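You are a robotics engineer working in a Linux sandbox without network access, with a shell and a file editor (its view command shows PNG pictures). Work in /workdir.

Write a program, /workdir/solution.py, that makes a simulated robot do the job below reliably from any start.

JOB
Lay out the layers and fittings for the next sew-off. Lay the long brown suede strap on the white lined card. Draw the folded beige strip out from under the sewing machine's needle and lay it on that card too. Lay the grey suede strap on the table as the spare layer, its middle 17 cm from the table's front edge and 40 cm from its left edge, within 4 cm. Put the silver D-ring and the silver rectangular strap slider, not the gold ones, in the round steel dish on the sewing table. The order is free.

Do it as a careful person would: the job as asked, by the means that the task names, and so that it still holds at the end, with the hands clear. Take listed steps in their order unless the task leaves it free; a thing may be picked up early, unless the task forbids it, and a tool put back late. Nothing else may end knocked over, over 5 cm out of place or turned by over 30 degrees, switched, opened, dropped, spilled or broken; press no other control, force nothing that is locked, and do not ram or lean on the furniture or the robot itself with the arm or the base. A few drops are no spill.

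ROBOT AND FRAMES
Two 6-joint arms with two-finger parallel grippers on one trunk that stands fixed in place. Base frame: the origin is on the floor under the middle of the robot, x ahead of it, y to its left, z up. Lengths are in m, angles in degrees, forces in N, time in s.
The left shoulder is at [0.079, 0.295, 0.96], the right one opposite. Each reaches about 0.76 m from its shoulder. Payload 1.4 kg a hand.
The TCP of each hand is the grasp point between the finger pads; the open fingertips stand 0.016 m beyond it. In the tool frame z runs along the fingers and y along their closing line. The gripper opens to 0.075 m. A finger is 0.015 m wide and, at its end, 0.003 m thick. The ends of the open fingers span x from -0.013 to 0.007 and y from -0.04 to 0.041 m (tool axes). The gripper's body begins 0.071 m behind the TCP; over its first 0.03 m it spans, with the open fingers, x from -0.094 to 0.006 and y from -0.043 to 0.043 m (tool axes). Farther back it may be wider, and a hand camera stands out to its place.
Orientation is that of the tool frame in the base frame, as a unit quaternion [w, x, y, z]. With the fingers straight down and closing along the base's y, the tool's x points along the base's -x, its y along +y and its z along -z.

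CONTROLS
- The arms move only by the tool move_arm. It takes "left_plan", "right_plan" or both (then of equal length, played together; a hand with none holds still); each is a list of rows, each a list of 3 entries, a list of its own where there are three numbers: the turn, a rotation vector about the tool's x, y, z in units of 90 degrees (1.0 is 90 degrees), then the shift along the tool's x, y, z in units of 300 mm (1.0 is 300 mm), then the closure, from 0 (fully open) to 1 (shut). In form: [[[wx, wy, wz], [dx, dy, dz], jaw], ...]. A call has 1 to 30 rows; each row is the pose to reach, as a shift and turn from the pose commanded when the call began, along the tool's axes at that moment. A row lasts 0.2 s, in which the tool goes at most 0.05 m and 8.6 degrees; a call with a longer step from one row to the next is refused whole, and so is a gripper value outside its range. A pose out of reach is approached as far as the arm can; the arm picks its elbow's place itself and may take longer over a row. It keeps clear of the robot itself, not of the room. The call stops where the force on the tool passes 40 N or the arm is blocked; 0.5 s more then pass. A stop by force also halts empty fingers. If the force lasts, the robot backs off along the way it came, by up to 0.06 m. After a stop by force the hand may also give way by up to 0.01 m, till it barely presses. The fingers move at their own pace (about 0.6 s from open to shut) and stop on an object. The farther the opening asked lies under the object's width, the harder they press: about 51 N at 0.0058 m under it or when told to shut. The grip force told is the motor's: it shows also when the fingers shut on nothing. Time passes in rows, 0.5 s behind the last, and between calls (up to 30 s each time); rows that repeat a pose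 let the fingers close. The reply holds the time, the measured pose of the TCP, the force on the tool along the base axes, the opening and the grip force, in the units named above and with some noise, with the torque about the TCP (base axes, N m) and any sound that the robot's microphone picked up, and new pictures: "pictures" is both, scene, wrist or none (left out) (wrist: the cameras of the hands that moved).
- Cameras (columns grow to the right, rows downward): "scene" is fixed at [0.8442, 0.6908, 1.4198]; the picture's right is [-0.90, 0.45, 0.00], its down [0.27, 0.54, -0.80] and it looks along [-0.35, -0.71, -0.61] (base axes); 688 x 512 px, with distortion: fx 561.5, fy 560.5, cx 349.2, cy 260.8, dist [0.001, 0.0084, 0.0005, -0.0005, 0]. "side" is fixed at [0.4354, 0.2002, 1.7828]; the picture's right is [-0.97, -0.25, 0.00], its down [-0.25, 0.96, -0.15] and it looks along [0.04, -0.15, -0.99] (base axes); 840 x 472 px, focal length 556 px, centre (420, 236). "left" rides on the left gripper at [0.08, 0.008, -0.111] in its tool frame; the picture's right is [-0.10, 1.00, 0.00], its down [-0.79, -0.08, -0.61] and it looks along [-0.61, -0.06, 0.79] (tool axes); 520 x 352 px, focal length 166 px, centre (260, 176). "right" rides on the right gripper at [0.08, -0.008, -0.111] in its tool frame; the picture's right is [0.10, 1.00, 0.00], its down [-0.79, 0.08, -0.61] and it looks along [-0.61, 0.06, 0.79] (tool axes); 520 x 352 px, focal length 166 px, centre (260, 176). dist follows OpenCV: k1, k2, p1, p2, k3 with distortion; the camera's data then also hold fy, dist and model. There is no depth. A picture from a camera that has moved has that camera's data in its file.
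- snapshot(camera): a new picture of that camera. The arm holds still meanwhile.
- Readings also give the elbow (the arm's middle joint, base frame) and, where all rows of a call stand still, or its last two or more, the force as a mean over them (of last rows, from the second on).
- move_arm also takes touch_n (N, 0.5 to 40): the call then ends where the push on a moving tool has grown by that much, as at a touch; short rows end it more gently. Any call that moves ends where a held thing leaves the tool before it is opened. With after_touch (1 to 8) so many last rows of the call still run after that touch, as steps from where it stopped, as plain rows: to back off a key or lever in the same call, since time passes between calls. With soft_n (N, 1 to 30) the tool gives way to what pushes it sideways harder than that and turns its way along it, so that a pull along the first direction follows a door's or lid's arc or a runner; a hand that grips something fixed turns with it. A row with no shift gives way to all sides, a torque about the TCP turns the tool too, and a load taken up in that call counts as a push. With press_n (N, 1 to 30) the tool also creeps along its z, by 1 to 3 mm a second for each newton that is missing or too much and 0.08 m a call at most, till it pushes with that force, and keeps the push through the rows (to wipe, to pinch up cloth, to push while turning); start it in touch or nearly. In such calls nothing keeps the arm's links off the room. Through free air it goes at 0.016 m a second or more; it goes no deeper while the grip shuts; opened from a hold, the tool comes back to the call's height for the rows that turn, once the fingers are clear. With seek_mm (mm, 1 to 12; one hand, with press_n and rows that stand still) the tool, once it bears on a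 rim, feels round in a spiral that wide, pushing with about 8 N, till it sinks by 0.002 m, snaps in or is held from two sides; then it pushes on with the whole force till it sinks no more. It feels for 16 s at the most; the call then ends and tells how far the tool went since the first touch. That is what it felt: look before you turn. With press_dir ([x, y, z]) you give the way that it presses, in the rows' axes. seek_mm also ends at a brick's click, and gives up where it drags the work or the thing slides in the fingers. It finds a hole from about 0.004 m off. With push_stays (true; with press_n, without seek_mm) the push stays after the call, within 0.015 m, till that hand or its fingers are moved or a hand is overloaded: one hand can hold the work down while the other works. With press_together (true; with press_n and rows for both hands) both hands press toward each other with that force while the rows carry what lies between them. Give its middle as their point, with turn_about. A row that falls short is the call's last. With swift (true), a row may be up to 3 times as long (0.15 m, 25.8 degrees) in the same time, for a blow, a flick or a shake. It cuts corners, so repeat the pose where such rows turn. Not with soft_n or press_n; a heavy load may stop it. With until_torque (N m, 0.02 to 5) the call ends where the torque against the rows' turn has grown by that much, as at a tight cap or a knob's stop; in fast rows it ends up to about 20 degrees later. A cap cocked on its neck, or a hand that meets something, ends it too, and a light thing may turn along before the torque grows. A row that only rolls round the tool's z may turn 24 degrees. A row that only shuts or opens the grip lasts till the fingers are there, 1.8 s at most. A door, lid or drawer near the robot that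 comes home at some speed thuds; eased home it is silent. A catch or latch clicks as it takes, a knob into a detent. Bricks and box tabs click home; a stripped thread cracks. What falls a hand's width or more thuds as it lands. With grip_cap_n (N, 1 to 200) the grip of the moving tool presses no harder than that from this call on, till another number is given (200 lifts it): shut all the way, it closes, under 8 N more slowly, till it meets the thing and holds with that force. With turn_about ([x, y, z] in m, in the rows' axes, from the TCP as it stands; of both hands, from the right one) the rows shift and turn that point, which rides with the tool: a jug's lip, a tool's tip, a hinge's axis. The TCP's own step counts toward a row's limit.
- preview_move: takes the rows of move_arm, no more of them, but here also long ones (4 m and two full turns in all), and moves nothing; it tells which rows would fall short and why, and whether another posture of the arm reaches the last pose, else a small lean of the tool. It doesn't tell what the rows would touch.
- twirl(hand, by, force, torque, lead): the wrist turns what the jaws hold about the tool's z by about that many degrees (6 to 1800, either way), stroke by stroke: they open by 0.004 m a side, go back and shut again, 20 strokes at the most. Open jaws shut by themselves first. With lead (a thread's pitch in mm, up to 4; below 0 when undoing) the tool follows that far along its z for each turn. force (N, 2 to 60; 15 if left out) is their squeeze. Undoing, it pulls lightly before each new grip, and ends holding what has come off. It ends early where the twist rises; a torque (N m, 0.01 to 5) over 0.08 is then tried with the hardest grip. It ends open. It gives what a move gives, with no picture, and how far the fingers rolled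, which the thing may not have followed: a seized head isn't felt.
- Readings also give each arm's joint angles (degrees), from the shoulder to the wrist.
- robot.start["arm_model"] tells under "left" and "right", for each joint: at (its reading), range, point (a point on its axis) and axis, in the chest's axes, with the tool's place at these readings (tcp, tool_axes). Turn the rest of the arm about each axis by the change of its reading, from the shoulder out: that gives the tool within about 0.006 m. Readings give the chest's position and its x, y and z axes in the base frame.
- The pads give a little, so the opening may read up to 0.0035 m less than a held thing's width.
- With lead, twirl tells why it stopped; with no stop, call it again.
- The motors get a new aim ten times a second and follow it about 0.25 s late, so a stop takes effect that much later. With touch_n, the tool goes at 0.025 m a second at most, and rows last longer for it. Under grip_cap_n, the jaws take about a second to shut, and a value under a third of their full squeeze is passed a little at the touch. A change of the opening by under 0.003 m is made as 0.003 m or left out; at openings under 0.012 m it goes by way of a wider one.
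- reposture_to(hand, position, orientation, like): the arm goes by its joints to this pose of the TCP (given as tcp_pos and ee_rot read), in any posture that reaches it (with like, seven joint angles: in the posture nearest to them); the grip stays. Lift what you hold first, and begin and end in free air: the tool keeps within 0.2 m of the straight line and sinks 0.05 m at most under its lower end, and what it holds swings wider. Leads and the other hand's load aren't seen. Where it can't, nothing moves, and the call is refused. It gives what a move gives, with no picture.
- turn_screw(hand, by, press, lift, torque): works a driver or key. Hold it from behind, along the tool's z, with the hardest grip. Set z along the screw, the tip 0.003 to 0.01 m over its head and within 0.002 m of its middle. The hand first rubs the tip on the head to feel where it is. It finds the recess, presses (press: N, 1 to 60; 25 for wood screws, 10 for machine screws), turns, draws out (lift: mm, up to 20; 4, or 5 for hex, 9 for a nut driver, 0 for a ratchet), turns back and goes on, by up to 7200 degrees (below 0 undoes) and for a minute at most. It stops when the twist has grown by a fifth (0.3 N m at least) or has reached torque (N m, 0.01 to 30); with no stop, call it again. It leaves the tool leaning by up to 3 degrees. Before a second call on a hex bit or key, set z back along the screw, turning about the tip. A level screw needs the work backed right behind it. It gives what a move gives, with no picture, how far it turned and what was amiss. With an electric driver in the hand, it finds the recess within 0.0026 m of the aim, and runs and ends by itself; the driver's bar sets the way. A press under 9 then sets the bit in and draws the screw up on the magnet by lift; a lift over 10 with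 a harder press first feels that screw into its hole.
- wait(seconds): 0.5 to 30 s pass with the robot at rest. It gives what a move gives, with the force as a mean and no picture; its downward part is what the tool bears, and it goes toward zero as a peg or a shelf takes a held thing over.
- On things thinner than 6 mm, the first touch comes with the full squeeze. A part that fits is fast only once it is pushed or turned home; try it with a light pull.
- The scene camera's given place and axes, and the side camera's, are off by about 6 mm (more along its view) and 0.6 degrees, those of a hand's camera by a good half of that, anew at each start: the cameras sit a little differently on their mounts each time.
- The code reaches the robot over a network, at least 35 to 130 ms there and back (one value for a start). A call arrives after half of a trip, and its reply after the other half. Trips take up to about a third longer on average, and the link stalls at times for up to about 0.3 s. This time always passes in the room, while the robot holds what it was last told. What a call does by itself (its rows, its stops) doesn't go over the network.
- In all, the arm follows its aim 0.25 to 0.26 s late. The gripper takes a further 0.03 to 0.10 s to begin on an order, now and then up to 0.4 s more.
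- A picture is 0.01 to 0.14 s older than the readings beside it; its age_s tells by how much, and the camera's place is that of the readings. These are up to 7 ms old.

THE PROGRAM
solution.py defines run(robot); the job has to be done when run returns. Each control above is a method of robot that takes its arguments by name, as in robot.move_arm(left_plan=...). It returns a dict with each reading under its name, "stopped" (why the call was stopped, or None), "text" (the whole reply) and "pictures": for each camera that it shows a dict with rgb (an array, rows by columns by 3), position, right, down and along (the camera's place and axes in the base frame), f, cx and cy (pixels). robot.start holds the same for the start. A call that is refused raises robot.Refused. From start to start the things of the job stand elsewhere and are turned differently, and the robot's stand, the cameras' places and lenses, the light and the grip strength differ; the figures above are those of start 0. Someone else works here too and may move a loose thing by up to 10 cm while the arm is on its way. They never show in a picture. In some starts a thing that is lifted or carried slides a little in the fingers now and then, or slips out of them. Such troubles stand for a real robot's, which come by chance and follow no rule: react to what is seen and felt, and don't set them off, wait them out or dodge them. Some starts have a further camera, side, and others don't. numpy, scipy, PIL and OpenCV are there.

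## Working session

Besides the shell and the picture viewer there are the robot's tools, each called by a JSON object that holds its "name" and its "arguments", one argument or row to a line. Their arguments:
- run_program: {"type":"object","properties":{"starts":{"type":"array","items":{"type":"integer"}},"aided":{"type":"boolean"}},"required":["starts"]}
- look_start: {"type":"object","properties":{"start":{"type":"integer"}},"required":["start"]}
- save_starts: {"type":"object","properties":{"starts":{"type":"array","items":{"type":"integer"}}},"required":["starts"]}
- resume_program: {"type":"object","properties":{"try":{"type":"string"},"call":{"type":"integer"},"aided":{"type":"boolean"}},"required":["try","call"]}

Start 0 reads:
time_s: 0.0
left_tcp_pos: [0.333, 0.2117, 0.9935]
left_ee_rot: [0.0, 0.0, 1.0, -0.002]
left_force: [-1.6, 0.1, -0.3]
left_moment: [0.0, -0.02, 0.05]
left_finger_gap: 0.075
left_finger_force: 0.1
left_joint angles: [15.5, 12.4, 0.0, 87.7, 79.8, 89.8, 15.5]
left_elbow: [0.1339, 0.2791, 1.2179]
right_tcp_pos: [0.2645, -0.069, 0.9933]
right_ee_rot: [0.002, -0.002, 1.0, -0.002]
right_force: [-0.3, -0.2, 0.2]
right_moment: [-0.02, -0.01, 0.04]
right_finger_gap: 0.075
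right_finger_force: 0.2
right_joint angles: [43.1, 14.8, 0.0, 84.7, 80.4, 90.2, 42.8]
right_elbow: [0.124, -0.24, 1.2151]
chest position: [0.0001, -0.0001, 0.9601]
chest axes: [[1.0, -0.0002, 0.0], [0.0002, 1.0, 0.0], [0.0, 0.0, 1.0]]
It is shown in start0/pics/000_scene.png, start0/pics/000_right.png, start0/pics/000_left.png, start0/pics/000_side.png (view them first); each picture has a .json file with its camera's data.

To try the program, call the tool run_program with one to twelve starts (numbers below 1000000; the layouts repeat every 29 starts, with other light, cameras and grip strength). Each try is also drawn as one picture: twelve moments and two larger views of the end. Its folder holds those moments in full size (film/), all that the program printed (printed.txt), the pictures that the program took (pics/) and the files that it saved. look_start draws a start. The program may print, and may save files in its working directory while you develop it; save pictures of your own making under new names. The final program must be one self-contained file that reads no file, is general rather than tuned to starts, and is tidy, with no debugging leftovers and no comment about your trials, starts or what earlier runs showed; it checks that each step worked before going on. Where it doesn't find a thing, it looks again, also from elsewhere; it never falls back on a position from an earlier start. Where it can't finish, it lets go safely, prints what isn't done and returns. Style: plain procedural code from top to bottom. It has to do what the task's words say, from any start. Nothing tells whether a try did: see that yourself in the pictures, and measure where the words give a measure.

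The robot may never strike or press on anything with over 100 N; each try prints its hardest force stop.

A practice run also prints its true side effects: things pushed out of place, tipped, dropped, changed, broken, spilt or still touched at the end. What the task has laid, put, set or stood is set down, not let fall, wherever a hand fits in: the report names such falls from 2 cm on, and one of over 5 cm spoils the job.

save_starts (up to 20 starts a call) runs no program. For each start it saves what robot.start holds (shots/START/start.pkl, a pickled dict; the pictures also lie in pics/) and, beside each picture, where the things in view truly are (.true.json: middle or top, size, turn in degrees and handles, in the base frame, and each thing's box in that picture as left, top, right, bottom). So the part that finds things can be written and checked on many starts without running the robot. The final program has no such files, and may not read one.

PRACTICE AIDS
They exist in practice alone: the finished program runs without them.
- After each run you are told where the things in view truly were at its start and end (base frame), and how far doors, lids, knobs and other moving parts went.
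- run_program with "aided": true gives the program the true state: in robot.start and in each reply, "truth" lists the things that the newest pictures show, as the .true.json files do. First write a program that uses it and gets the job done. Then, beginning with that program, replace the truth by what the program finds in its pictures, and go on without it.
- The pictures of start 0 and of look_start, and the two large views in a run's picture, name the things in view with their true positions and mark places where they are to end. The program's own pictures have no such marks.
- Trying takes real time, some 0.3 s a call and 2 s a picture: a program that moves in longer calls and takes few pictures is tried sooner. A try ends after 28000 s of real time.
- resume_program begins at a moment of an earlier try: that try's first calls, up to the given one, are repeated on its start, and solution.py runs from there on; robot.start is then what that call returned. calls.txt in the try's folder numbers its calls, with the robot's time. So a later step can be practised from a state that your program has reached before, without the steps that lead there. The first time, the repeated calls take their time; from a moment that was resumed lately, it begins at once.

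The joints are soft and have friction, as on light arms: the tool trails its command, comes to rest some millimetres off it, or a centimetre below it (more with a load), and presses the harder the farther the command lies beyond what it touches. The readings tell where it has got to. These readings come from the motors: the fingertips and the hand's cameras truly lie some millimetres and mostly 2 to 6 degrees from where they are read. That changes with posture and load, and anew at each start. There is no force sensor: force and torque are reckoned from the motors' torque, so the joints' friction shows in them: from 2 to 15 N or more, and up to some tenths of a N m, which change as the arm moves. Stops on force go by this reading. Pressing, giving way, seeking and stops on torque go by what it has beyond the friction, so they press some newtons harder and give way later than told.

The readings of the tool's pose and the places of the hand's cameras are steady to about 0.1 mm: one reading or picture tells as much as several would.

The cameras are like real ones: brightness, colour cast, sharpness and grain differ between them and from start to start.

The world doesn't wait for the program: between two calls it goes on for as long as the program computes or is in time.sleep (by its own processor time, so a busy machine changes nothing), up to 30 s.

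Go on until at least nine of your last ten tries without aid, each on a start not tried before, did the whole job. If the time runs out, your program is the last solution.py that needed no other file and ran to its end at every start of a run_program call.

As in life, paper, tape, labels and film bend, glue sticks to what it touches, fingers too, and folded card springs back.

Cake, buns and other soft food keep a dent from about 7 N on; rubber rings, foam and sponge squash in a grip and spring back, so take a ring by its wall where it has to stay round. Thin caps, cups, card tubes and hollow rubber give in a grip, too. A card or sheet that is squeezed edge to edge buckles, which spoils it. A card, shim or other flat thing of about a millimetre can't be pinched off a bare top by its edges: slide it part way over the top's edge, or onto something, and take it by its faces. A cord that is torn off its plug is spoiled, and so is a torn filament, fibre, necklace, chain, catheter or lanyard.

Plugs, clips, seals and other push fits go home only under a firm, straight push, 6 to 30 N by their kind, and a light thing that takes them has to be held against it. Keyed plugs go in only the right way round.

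```bash
cd /workdir; ls -laR . | head -50; for f in start0/pics/*.json; do echo $f; cat $f; echo; done; nproc; free -g; python3 -c "import cv2, numpy, scipy, sys; print(cv2.__version__, numpy.__version__, scipy.__version__, sys.version)"; pip list 2>/dev/null
```

```text
.:
total 16
drwxr-xr-x  4 agent agent 4096 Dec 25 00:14 .
drwxr-xr-x 22 root  root  4096 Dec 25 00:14 ..
drwxr-xr-x  2 agent agent 4096 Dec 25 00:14 pics
drwxr-xr-x  3 agent agent 4096 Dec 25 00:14 start0

./pics:
total 8
drwxr-xr-x 2 agent agent 4096 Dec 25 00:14 .
drwxr-xr-x 4 agent agent 4096 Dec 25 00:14 ..

./start0:
total 12
drwxr-xr-x 3 agent agent 4096 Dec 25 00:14 .
drwxr-xr-x 4 agent agent 4096 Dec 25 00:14 ..
drwxr-xr-x 2 agent agent 4096 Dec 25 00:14 pics

./start0/pics:
total 1428
drwxr-xr-x 2 agent agent   4096 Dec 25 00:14 .
drwxr-xr-x 3 agent agent   4096 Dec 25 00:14 ..
-rw-r--r-- 1 agent agent    199 Jan  1  1970 000_left.json
-rw-r--r-- 1 agent agent 249278 Jan  1  1970 000_left.png
-rw-r--r-- 1 agent agent    199 Jan  1  1970 000_right.json
-rw-r--r-- 1 agent agent 218849 Jan  1  1970 000_right.png
-rw-r--r-- 1 agent agent    274 Jan  1  1970 000_scene.json
-rw-r--r-- 1 agent agent 455650 Jan  1  1970 000_scene.png
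-rw-r--r-- 1 agent agent    197 Jan  1  1970 000_side.json
-rw-r--r-- 1 agent agent 504296 Jan  1  1970 000_side.png
start0/pics/000_left.json
{"position": [0.2526, 0.2201, 1.1042], "right": [0.0963, 0.9954, -0.0045], "down": [0.787, -0.0733, 0.6125], "along": [0.6094, -0.0625, -0.7905], "f": 166.5, "cx": 260.0, "cy": 176.0, "age_s": 0.031}
start0/pics/000_right.json
{"position": [0.1832, -0.0767, 1.1036], "right": [-0.1027, 0.9947, -0.004], "down": [0.7851, 0.0836, 0.6138], "along": [0.6109, 0.0599, -0.7894], "f": 166.5, "cx": 260.0, "cy": 176.0, "age_s": 0.025}
start0/pics/000_scene.json
{"position": [0.8442, 0.6908, 1.4198], "right": [-0.8952, 0.4458, 0.0], "down": [0.2702, 0.5426, -0.7954], "along": [-0.3545, -0.712, -0.6061], "f": 561.5, "cx": 349.2, "cy": 260.8, "fy": 560.5, "dist": [0.001, 0.0084, 0.0005, -0.0005, 0], "model": "radial", "age_s": 0.022}
start0/pics/000_side.json
{"position": [0.4354, 0.2002, 1.7828], "right": [-0.9677, -0.252, 0.0], "down": [-0.2491, 0.9564, -0.1525], "along": [0.0384, -0.1475, -0.9883], "f": 555.7, "cx": 420.0, "cy": 236.0, "age_s": 0.05}
2
               total        used        free      shared  buff/cache   available
Mem:               3           0           3           0           0           3
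Swap:              0           0           0
4.12.0 2.3.5 1.16.1 3.13.15 (main, Aug  5 2026, 12:25:43) [GCC 15.3.0]
```

View /workdir/start0/pics/000_scene.png

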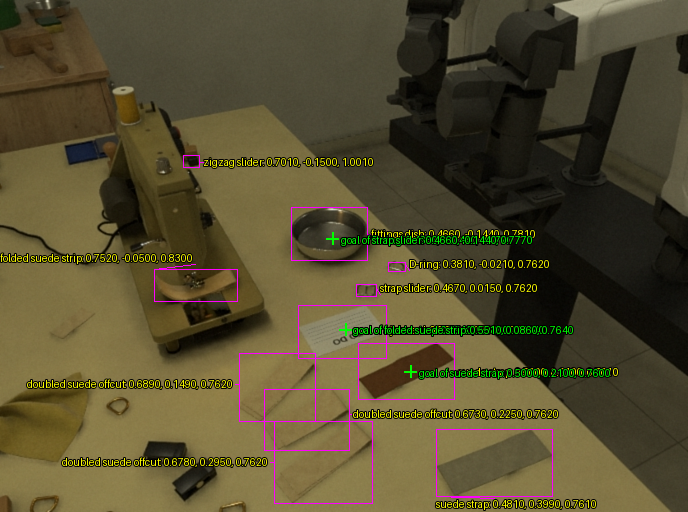

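View /workdir/start0/pics/000_side.png

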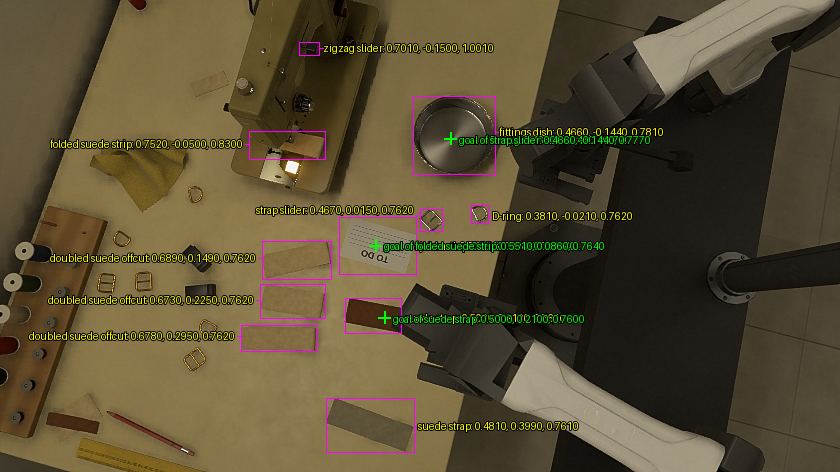

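View /workdir/start0/pics/000_left.png

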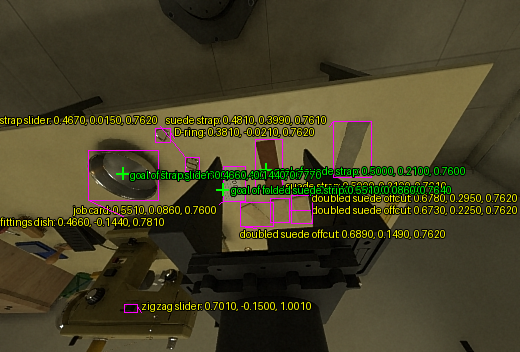

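View /workdir/start0/pics/000_right.png

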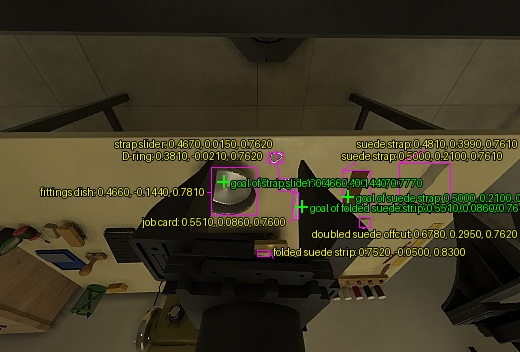

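{"name": "save_starts", "arguments": {
  "starts": [0,1,2,3,4,5,6,7,8,9,10,11,12,13,14,15,16,17,18,19]
}}

```text
shots/0: start.pkl, pics/000_scene.true.json, pics/000_right.true.json, pics/000_left.true.json, pics/000_side.true.json
shots/1: start.pkl, pics/000_scene.true.json, pics/000_right.true.json, pics/000_left.true.json, pics/000_side.true.json
shots/2: start.pkl, pics/000_scene.true.json, pics/000_right.true.json, pics/000_left.true.json, pics/000_side.true.json
shots/3: start.pkl, pics/000_scene.true.json, pics/000_right.true.json, pics/000_left.true.json, pics/000_side.true.json
shots/4: start.pkl, pics/000_scene.true.json, pics/000_right.true.json, pics/000_left.true.json, pics/000_side.true.json
shots/5: start.pkl, pics/000_scene.true.json, pics/000_right.true.json, pics/000_left.true.json, pics/000_side.true.json
shots/6: start.pkl, pics/000_scene.true.json, pics/000_right.true.json, pics/000_left.true.json, pics/000_side.true.json
shots/7: start.pkl, pics/000_scene.true.json, pics/000_right.true.json, pics/000_left.true.json, pics/000_side.true.json
shots/8: start.pkl, pics/000_scene.true.json, pics/000_right.true.json, pics/000_left.true.json, pics/000_side.true.json
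shots/9: start.pkl, pics/000_scene.true.json, pics/000_right.true.json, pics/000_left.true.json, pics/000_side.true.json
shots/10: start.pkl, pics/000_scene.true.json, pics/000_right.true.json, pics/000_left.true.json, pics/000_side.true.json
shots/11: start.pkl, pics/000_scene.true.json, pics/000_right.true.json, pics/000_left.true.json, pics/000_side.true.json
shots/12: start.pkl, pics/000_scene.true.json, pics/000_right.true.json, pics/000_left.true.json, pics/000_side.true.json
shots/13: start.pkl, pics/000_scene.true.json, pics/000_right.true.json, pics/000_left.true.json, pics/000_side.true.json
shots/14: start.pkl, pics/000_scene.true.json, pics/000_right.true.json, pics/000_left.true.json, pics/000_side.true.json
shots/15: start.pkl, pics/000_scene.true.json, pics/000_right.true.json, pics/000_left.true.json, pics/000_side.true.json
shots/16: start.pkl, pics/000_scene.true.json, pics/000_right.true.json, pics/000_left.true.json, pics/000_side.true.json
shots/17: start.pkl, pics/000_scene.true.json, pics/000_right.true.json, pics/000_left.true.json, pics/000_side.true.json
shots/18: start.pkl, pics/000_scene.true.json, pics/000_right.true.json, pics/000_left.true.json, pics/000_side.true.json
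shots/19: start.pkl, pics/000_scene.true.json, pics/000_right.true.json, pics/000_left.true.json, pics/000_side.true.json
```

```bash
cd /workdir; ls -R shots/0 shots/1; cat shots/0/pics/000_scene.true.json; echo; cat shots/0/pics/000_side.true.json; python3 -c "
import pickle
d=pickle.load(open('shots/0/start.pkl','rb'))
for k,v in d.items():
    if k=='pictures':
        for c,p in v.items(): print(c,{a:(b.shape if a=='rgb' else b) for a,b in p.items()})
    else: print(k,repr(v))
"
```

```text
shots/0:
pics
start.pkl

shots/0/pics:
000_left.json
000_left.png
000_left.true.json
000_right.json
000_right.png
000_right.true.json
000_scene.json
000_scene.png
000_scene.true.json
000_side.json
000_side.png
000_side.true.json

shots/1:
pics
start.pkl

shots/1/pics:
000_left.json
000_left.png
000_left.true.json
000_right.json
000_right.png
000_right.true.json
000_scene.json
000_scene.png
000_scene.true.json
000_side.json
000_side.png
000_side.true.json
{"time_s": 0.0, "things": [{"name": "suede strap", "centre": [0.5, 0.21, 0.761], "corners": [[0.576, 0.193, 0.761], [0.573, 0.238, 0.763], [0.424, 0.227, 0.763], [0.427, 0.182, 0.761]], "top_z": 0.764, "own_corners": [[0.424, 0.227, 0.763], [0.427, 0.182, 0.761], [0.576, 0.193, 0.761], [0.573, 0.238, 0.763]], "lies_open": 1.0, "box": [358, 343, 454, 399]}, {"name": "job card", "centre": [0.551, 0.086, 0.76], "size": [0.127, 0.076, 0.001], "yaw": -1.0, "tilt": 0, "foot_top_z": [0.76, 0.761], "box": [298, 305, 386, 358]}, {"name": "folded suede strip", "centre": [0.752, -0.05, 0.83], "corners": [[0.807, -0.069, 0.859], [0.807, -0.031, 0.859], [0.686, -0.031, 0.827], [0.686, -0.068, 0.827]], "top_z": 0.861, "own_corners": [[0.807, -0.031, 0.859], [0.807, -0.069, 0.859], [0.805, -0.069, 0.861], [0.805, -0.032, 0.861]], "lies_open":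 0.45, "box": [154, 269, 237, 301]}, {"name": "suede strap", "centre": [0.481, 0.399, 0.761], "corners": [[0.557, 0.415, 0.763], [0.408, 0.427, 0.763], [0.404, 0.382, 0.761], [0.553, 0.37, 0.761]], "top_z": 0.764, "own_corners": [[0.408, 0.427, 0.763], [0.404, 0.382, 0.761], [0.553, 0.37, 0.761], [0.557, 0.415, 0.763]], "lies_open": 1.0, "box": [436, 429, 552, 496]}, {"name": "sewing table front", "top": [0.46, -0.15, 0.76], "size": [1.44, 0.24], "yaw": -90.0}, {"name": "D-ring", "centre": [0.381, -0.021, 0.762], "size": [0.031, 0.025, 0.004], "yaw": 131.0, "tilt": 0, "foot_top_z": [0.76, 0.764], "box": [388, 262, 405, 271]}, {"name": "fittings dish", "centre": [0.466, -0.144, 0.781], "size": [0.15, 0.146, 0.042], "yaw": 1.0, "tilt": 0, "foot_top_z": [0.76, 0.802], "box": [291, 207, 367, 260]}, {"name": "strap slider", "centre": [0.467, 0.015, 0.762], "size": [0.036, 0.031, 0.004], "yaw": 148.0, "tilt": 0, "foot_top_z": [0.76, 0.764], "box": [356, 284, 376, 296]}, {"name": "doubled suede offcut", "centre": [0.673, 0.225, 0.762], "corners": [[0.733, 0.208, 0.761], [0.729, 0.252, 0.761], [0.617, 0.242, 0.765], [0.622, 0.197, 0.766]], "top_z": 0.769, "own_corners": [[0.729, 0.252, 0.761], [0.733, 0.208, 0.761], [0.724, 0.209, 0.762], [0.719, 0.253, 0.762]], "lies_open": 0.55, "box": [264, 389, 349, 450]}, {"name": "doubled suede offcut", "centre": [0.678, 0.295, 0.762], "corners": [[0.75, 0.293, 0.761], [0.74, 0.332, 0.761], [0.611, 0.3, 0.765], [0.62, 0.261, 0.764]], "top_z": 0.769, "own_corners": [[0.74, 0.332, 0.761], [0.75, 0.293, 0.761], [0.739, 0.287, 0.762], [0.731, 0.326, 0.762]], "lies_open": 0.56, "box": [274, 421, 372, 503]}, {"name": "doubled suede offcut", "centre": [0.689, 0.149, 0.762], "corners": [[0.754, 0.161, 0.761], [0.735, 0.198, 0.761], [0.626, 0.14, 0.767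], [0.646, 0.103, 0.767]], "top_z": 0.769, "own_corners": [[0.735, 0.198, 0.761], [0.754, 0.161, 0.761], [0.749, 0.155, 0.762], [0.73, 0.193, 0.762]], "lies_open": 0.55, "box": [239, 353, 315, 421]}, {"name": "zigzag slider", "centre": [0.701, -0.15, 1.001], "handles": [[0.699, -0.15, 1.001]], "moves": "slides", "axis": [-0.06, -1.0, 0.0], "now": 0.0, "shut_open": [0.0, 0.036], "box": [183, 155, 199, 167]}]}
{"time_s": 0.0, "things": [{"name": "suede strap", "centre": [0.5, 0.21, 0.761], "corners": [[0.576, 0.193, 0.761], [0.573, 0.238, 0.763], [0.424, 0.227, 0.763], [0.427, 0.182, 0.761]], "top_z": 0.764, "own_corners": [[0.424, 0.227, 0.763], [0.427, 0.182, 0.761], [0.576, 0.193, 0.761], [0.573, 0.238, 0.763]], "lies_open": 1.0, "box": [345, 298, 401, 333]}, {"name": "job card", "centre": [0.551, 0.086, 0.76], "size": [0.127, 0.076, 0.001], "yaw": -1.0, "tilt": 0, "foot_top_z": [0.76, 0.761], "box": [339, 217, 416, 274]}, {"name": "folded suede strip", "centre": [0.752, -0.05, 0.83], "corners": [[0.807, -0.069, 0.859], [0.807, -0.031, 0.859], [0.686, -0.031, 0.827], [0.686, -0.068, 0.827]], "top_z": 0.861, "own_corners": [[0.807, -0.031, 0.859], [0.807, -0.069, 0.859], [0.805, -0.069, 0.861], [0.805, -0.032, 0.861]], "lies_open": 0.45, "box": [249, 131, 325, 159]}, {"name": "suede strap", "centre": [0.481, 0.399, 0.761], "corners": [[0.557, 0.415, 0.763], [0.408, 0.427, 0.763], [0.404, 0.382, 0.761], [0.553, 0.37, 0.761]], "top_z": 0.764, "own_corners": [[0.408, 0.427, 0.763], [0.404, 0.382, 0.761], [0.553, 0.37, 0.761], [0.557, 0.415, 0.763]], "lies_open": 1.0, "box": [326, 398, 414, 452]}, {"name": "sewing table front", "top": [0.46, -0.15, 0.76], "size": [1.44, 0.24], "yaw": -90.0}, {"name": "D-ring", "centre": [0.381, -0.021, 0.762], "size": [0.031, 0.025, 0.004],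 "yaw": 131.0, "tilt": 0, "foot_top_z": [0.76, 0.764], "box": [471, 205, 488, 223]}, {"name": "fittings dish", "centre": [0.466, -0.144, 0.781], "size": [0.15, 0.146, 0.042], "yaw": 1.0, "tilt": 0, "foot_top_z": [0.76, 0.802], "box": [413, 96, 495, 174]}, {"name": "strap slider", "centre": [0.467, 0.015, 0.762], "size": [0.036, 0.031, 0.004], "yaw": 148.0, "tilt": 0, "foot_top_z": [0.76, 0.764], "box": [420, 209, 442, 231]}, {"name": "doubled suede offcut", "centre": [0.673, 0.225, 0.762], "corners": [[0.733, 0.208, 0.761], [0.729, 0.252, 0.761], [0.617, 0.242, 0.765], [0.622, 0.197, 0.766]], "top_z": 0.769, "own_corners": [[0.729, 0.252, 0.761], [0.733, 0.208, 0.761], [0.724, 0.209, 0.762], [0.719, 0.253, 0.762]], "lies_open": 0.55, "box": [260, 284, 325, 318]}, {"name": "doubled suede offcut", "centre": [0.678, 0.295, 0.762], "corners": [[0.75, 0.293, 0.761], [0.74, 0.332, 0.761], [0.611, 0.3, 0.765], [0.62, 0.261, 0.764]], "top_z": 0.769, "own_corners": [[0.74, 0.332, 0.761], [0.75, 0.293, 0.761], [0.739, 0.287, 0.762], [0.731, 0.326, 0.762]], "lies_open": 0.56, "box": [241, 325, 316, 351]}, {"name": "doubled suede offcut", "centre": [0.689, 0.149, 0.762], "corners": [[0.754, 0.161, 0.761], [0.735, 0.198, 0.761], [0.626, 0.14, 0.767], [0.646, 0.103, 0.767]], "top_z": 0.769, "own_corners": [[0.735, 0.198, 0.761], [0.754, 0.161, 0.761], [0.749, 0.155, 0.762], [0.73, 0.193, 0.762]], "lies_open": 0.55, "box": [262, 241, 331, 279]}, {"name": "zigzag slider", "centre": [0.701, -0.15, 1.001], "handles": [[0.699, -0.15, 1.001]], "moves": "slides", "axis": [-0.06, -1.0, 0.0], "now": 0.0, "shut_open": [0.0, 0.036], "box": [299, 42, 319, 55]}]}stopped None
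text 'time_s: 0.0\nleft_tcp_pos: [0.333, 0.2117, 0.9935]\nleft_ee_rot: [0.0, 0.0, 1.0, -0.002]\nleft_force: [-1.6, 0.1, -0.3]\nleft_moment: [0.0, -0.02, 0.05]\nleft_finger_gap: 0.075\nleft_finger_force: 0.1\nleft_joint angles: [15.5, 12.4, 0.0, 87.7, 79.8, 89.8, 15.5]\nleft_elbow: [0.1339, 0.2791, 1.2179]\nright_tcp_pos: [0.2645, -0.069, 0.9933]\nright_ee_rot: [0.002, -0.002, 1.0, -0.002]\nright_force: [-0.3, -0.2, 0.2]\nright_moment: [-0.02, -0.01, 0.04]\nright_finger_gap: 0.075\nright_finger_force: 0.2\nright_joint angles: [43.1, 14.8, 0.0, 84.7, 80.4, 90.2, 42.8]\nright_elbow: [0.124, -0.24, 1.2151]\nchest position: [0.0001, -0.0001, 0.9601]\nchest axes: [[1.0, -0.0002, 0.0], [0.0002, 1.0, 0.0], [0.0, 0.0, 1.0]]'
time_s 0.0
left_tcp_pos [0.333, 0.2117, 0.9935]
left_ee_rot [0.0, 0.0, 1.0, -0.002]
left_force [-1.6, 0.1, -0.3]
left_moment [0.0, -0.02, 0.05]
left_finger_gap 0.075
left_finger_force 0.1
left_joint angles [15.5, 12.4, 0.0, 87.7, 79.8, 89.8, 15.5]
left_elbow [0.1339, 0.2791, 1.2179]
right_tcp_pos [0.2645, -0.069, 0.9933]
right_ee_rot [0.002, -0.002, 1.0, -0.002]
right_force [-0.3, -0.2, 0.2]
right_moment [-0.02, -0.01, 0.04]
right_finger_gap 0.075
right_finger_force 0.2
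right_joint angles [43.1, 14.8, 0.0, 84.7, 80.4, 90.2, 42.8]
right_elbow [0.124, -0.24, 1.2151]
chest position [0.0001, -0.0001, 0.9601]
chest axes [[1.0, -0.0002, 0.0], [0.0002, 1.0, 0.0], [0.0, 0.0, 1.0]]
scene {'position': array([0.8442, 0.6908, 1.4198]), 'right': array([-0.8952,  0.4458,  0.    ]), 'down': array([ 0.2702,  0.5426, -0.7954]), 'along': array([-0.3545, -0.712 , -0.6061]), 'f': 561.5, 'cx': 349.2, 'cy': 260.8, 'fy': 560.5, 'dist': array([ 0.001 ,  0.0084,  0.0005, -0.0005,  0.    ]), 'model': 'radial', 'age_s': 0.022, 'rgb': (512, 688, 3)}
right {'position': array([ 0.1832, -0.0767,  1.1036]), 'right': array([-0.1027,  0.9947, -0.004 ]), 'down': array([0.7851, 0.0836, 0.6138]), 'along': array([ 0.6109,  0.0599, -0.7894]), 'f': 166.5, 'cx': 260.0, 'cy': 176.0, 'age_s': 0.025, 'rgb': (352, 520, 3)}
left {'position': array([0.2526, 0.2201, 1.1042]), 'right': array([ 0.0963,  0.9954, -0.0045]), 'down': array([ 0.787 , -0.0733,  0.6125]), 'along': array([ 0.6094, -0.0625, -0.7905]), 'f': 166.5, 'cx': 260.0, 'cy': 176.0, 'age_s': 0.031, 'rgb': (352, 520, 3)}
side {'position': array([0.4354, 0.2002, 1.7828]), 'right': array([-0.9677, -0.252 ,  0.    ]), 'down': array([-0.2491,  0.9564, -0.1525]), 'along': array([ 0.0384, -0.1475, -0.9883]), 'f': 555.7, 'cx': 420.0, 'cy': 236.0, 'age_s': 0.05, 'rgb': (472, 840, 3)}
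arm_model {'left': {'at': [15.45, 12.42, 0.0, 87.66, 79.81, 89.82, 15.49], 'range': [[-148.0, 173.0], [-88.0, 118.0], [0.0, 0.0], [2.0, 175.0], [-88.0, 88.0], [2.0, 178.0], [-118.0, 118.0]], 'point': [[0.06, 0.3, -0.0409], [0.0793, 0.2946, 0.0], [0.0793, 0.2946, 0.0], [0.134, 0.2795, 0.2578], [0.3766, 0.2124, 0.274], [0.4148, 0.2019, 0.2001], [0.3768, 0.2123, 0.1647]], 'axis': [[0.0, 0.0, -1.0], [0.2665, 0.9638, 0.0], [0.0, 0.0, 0.0], [0.2665, 0.9638, 0.0], [0.2665, 0.9638, 0.0], [0.9638, -0.2665, 0.0017], [-0.0008, 0.0035, 1.0]], 'slides': [False, False, False, False, False, False, False], 'tcp': [0.3329, 0.2118, 0.0336], 'tool_axes': [[-1.0, -0.0006, -0.0008], [-0.0006, 1.0, -0.0035], [0.0008, -0.0035, -1.0]]}, 'right': {'at': [43.07, 14.85, 0.0, 84.67, 80.44, 90.25, 42.81], 'range': [[-148.0, 173.0], [-88.0, 118.0], [0.0, 0.0], [2.0, 175.0], [-88.0, 88.0], [2.0, 178.0], [-118.0, 118.0]], 'point': [[0.06, -0.3, -0.0409], [0.0746, -0.2863, 0.0], [0.0746, -0.2863, 0.0], [0.124, -0.2401, 0.2552], [0.3078, -0.0684, 0.2738], [0.3367, -0.0414, 0.1999], [0.308, -0.0684, 0.1646]], 'axis': [[0.0, 0.0, 1.0], [-0.6829, 0.7305, 0.0], [0.0, 0.0, 0.0], [-0.6829, 0.7305, 0.0], [-0.6829, 0.7305, 0.0], [-0.7305, -0.6829, -0.0007], [0.0035, -0.0027, -1.0]], 'slides': [False, False, False, False, False, False, False], 'tcp': [0.2644, -0.069, 0.0334], 'tool_axes': [[-1.0, -0.0045, -0.0035], [-0.0045, 1.0, -0.0027], [0.0035, -0.0027, -1.0]]}}
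```

{"name": "save_starts", "arguments": {
  "starts": [20,21,22,23,24,25,26,27,28,29,30,31,32,33,34,35,36,37,38,39]
}}

```text
shots/20: start.pkl, pics/000_scene.true.json, pics/000_right.true.json, pics/000_left.true.json, pics/000_side.true.json
shots/21: start.pkl, pics/000_scene.true.json, pics/000_right.true.json, pics/000_left.true.json, pics/000_side.true.json
shots/22: start.pkl, pics/000_scene.true.json, pics/000_right.true.json, pics/000_left.true.json, pics/000_side.true.json
shots/23: start.pkl, pics/000_scene.true.json, pics/000_right.true.json, pics/000_left.true.json, pics/000_side.true.json
shots/24: start.pkl, pics/000_scene.true.json, pics/000_right.true.json, pics/000_left.true.json, pics/000_side.true.json
shots/25: start.pkl, pics/000_scene.true.json, pics/000_right.true.json, pics/000_left.true.json, pics/000_side.true.json
shots/26: start.pkl, pics/000_scene.true.json, pics/000_right.true.json, pics/000_left.true.json, pics/000_side.true.json
shots/27: start.pkl, pics/000_scene.true.json, pics/000_right.true.json, pics/000_left.true.json, pics/000_side.true.json
shots/28: start.pkl, pics/000_scene.true.json, pics/000_right.true.json, pics/000_left.true.json, pics/000_side.true.json
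shots/29: start.pkl, pics/000_scene.true.json, pics/000_right.true.json, pics/000_left.true.json, pics/000_side.true.json
shots/30: start.pkl, pics/000_scene.true.json, pics/000_right.true.json, pics/000_left.true.json, pics/000_side.true.json
shots/31: start.pkl, pics/000_scene.true.json, pics/000_right.true.json, pics/000_left.true.json, pics/000_side.true.json
shots/32: start.pkl, pics/000_scene.true.json, pics/000_right.true.json, pics/000_left.true.json, pics/000_side.true.json
shots/33: start.pkl, pics/000_scene.true.json, pics/000_right.true.json, pics/000_left.true.json, pics/000_side.true.json
shots/34: start.pkl, pics/000_scene.true.json, pics/000_right.true.json, pics/000_left.true.json, pics/000_side.true.json
shots/35: start.pkl, pics/000_scene.true.json, pics/000_right.true.json, pics/000_left.true.json, pics/000_side.true.json
shots/36: start.pkl, pics/000_scene.true.json, pics/000_right.true.json, pics/000_left.true.json, pics/000_side.true.json
shots/37: start.pkl, pics/000_scene.true.json, pics/000_right.true.json, pics/000_left.true.json, pics/000_side.true.json
shots/38: start.pkl, pics/000_scene.true.json, pics/000_right.true.json, pics/000_left.true.json, pics/000_side.true.json
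shots/39: start.pkl, pics/000_scene.true.json, pics/000_right.true.json, pics/000_left.true.json, pics/000_side.true.json
```

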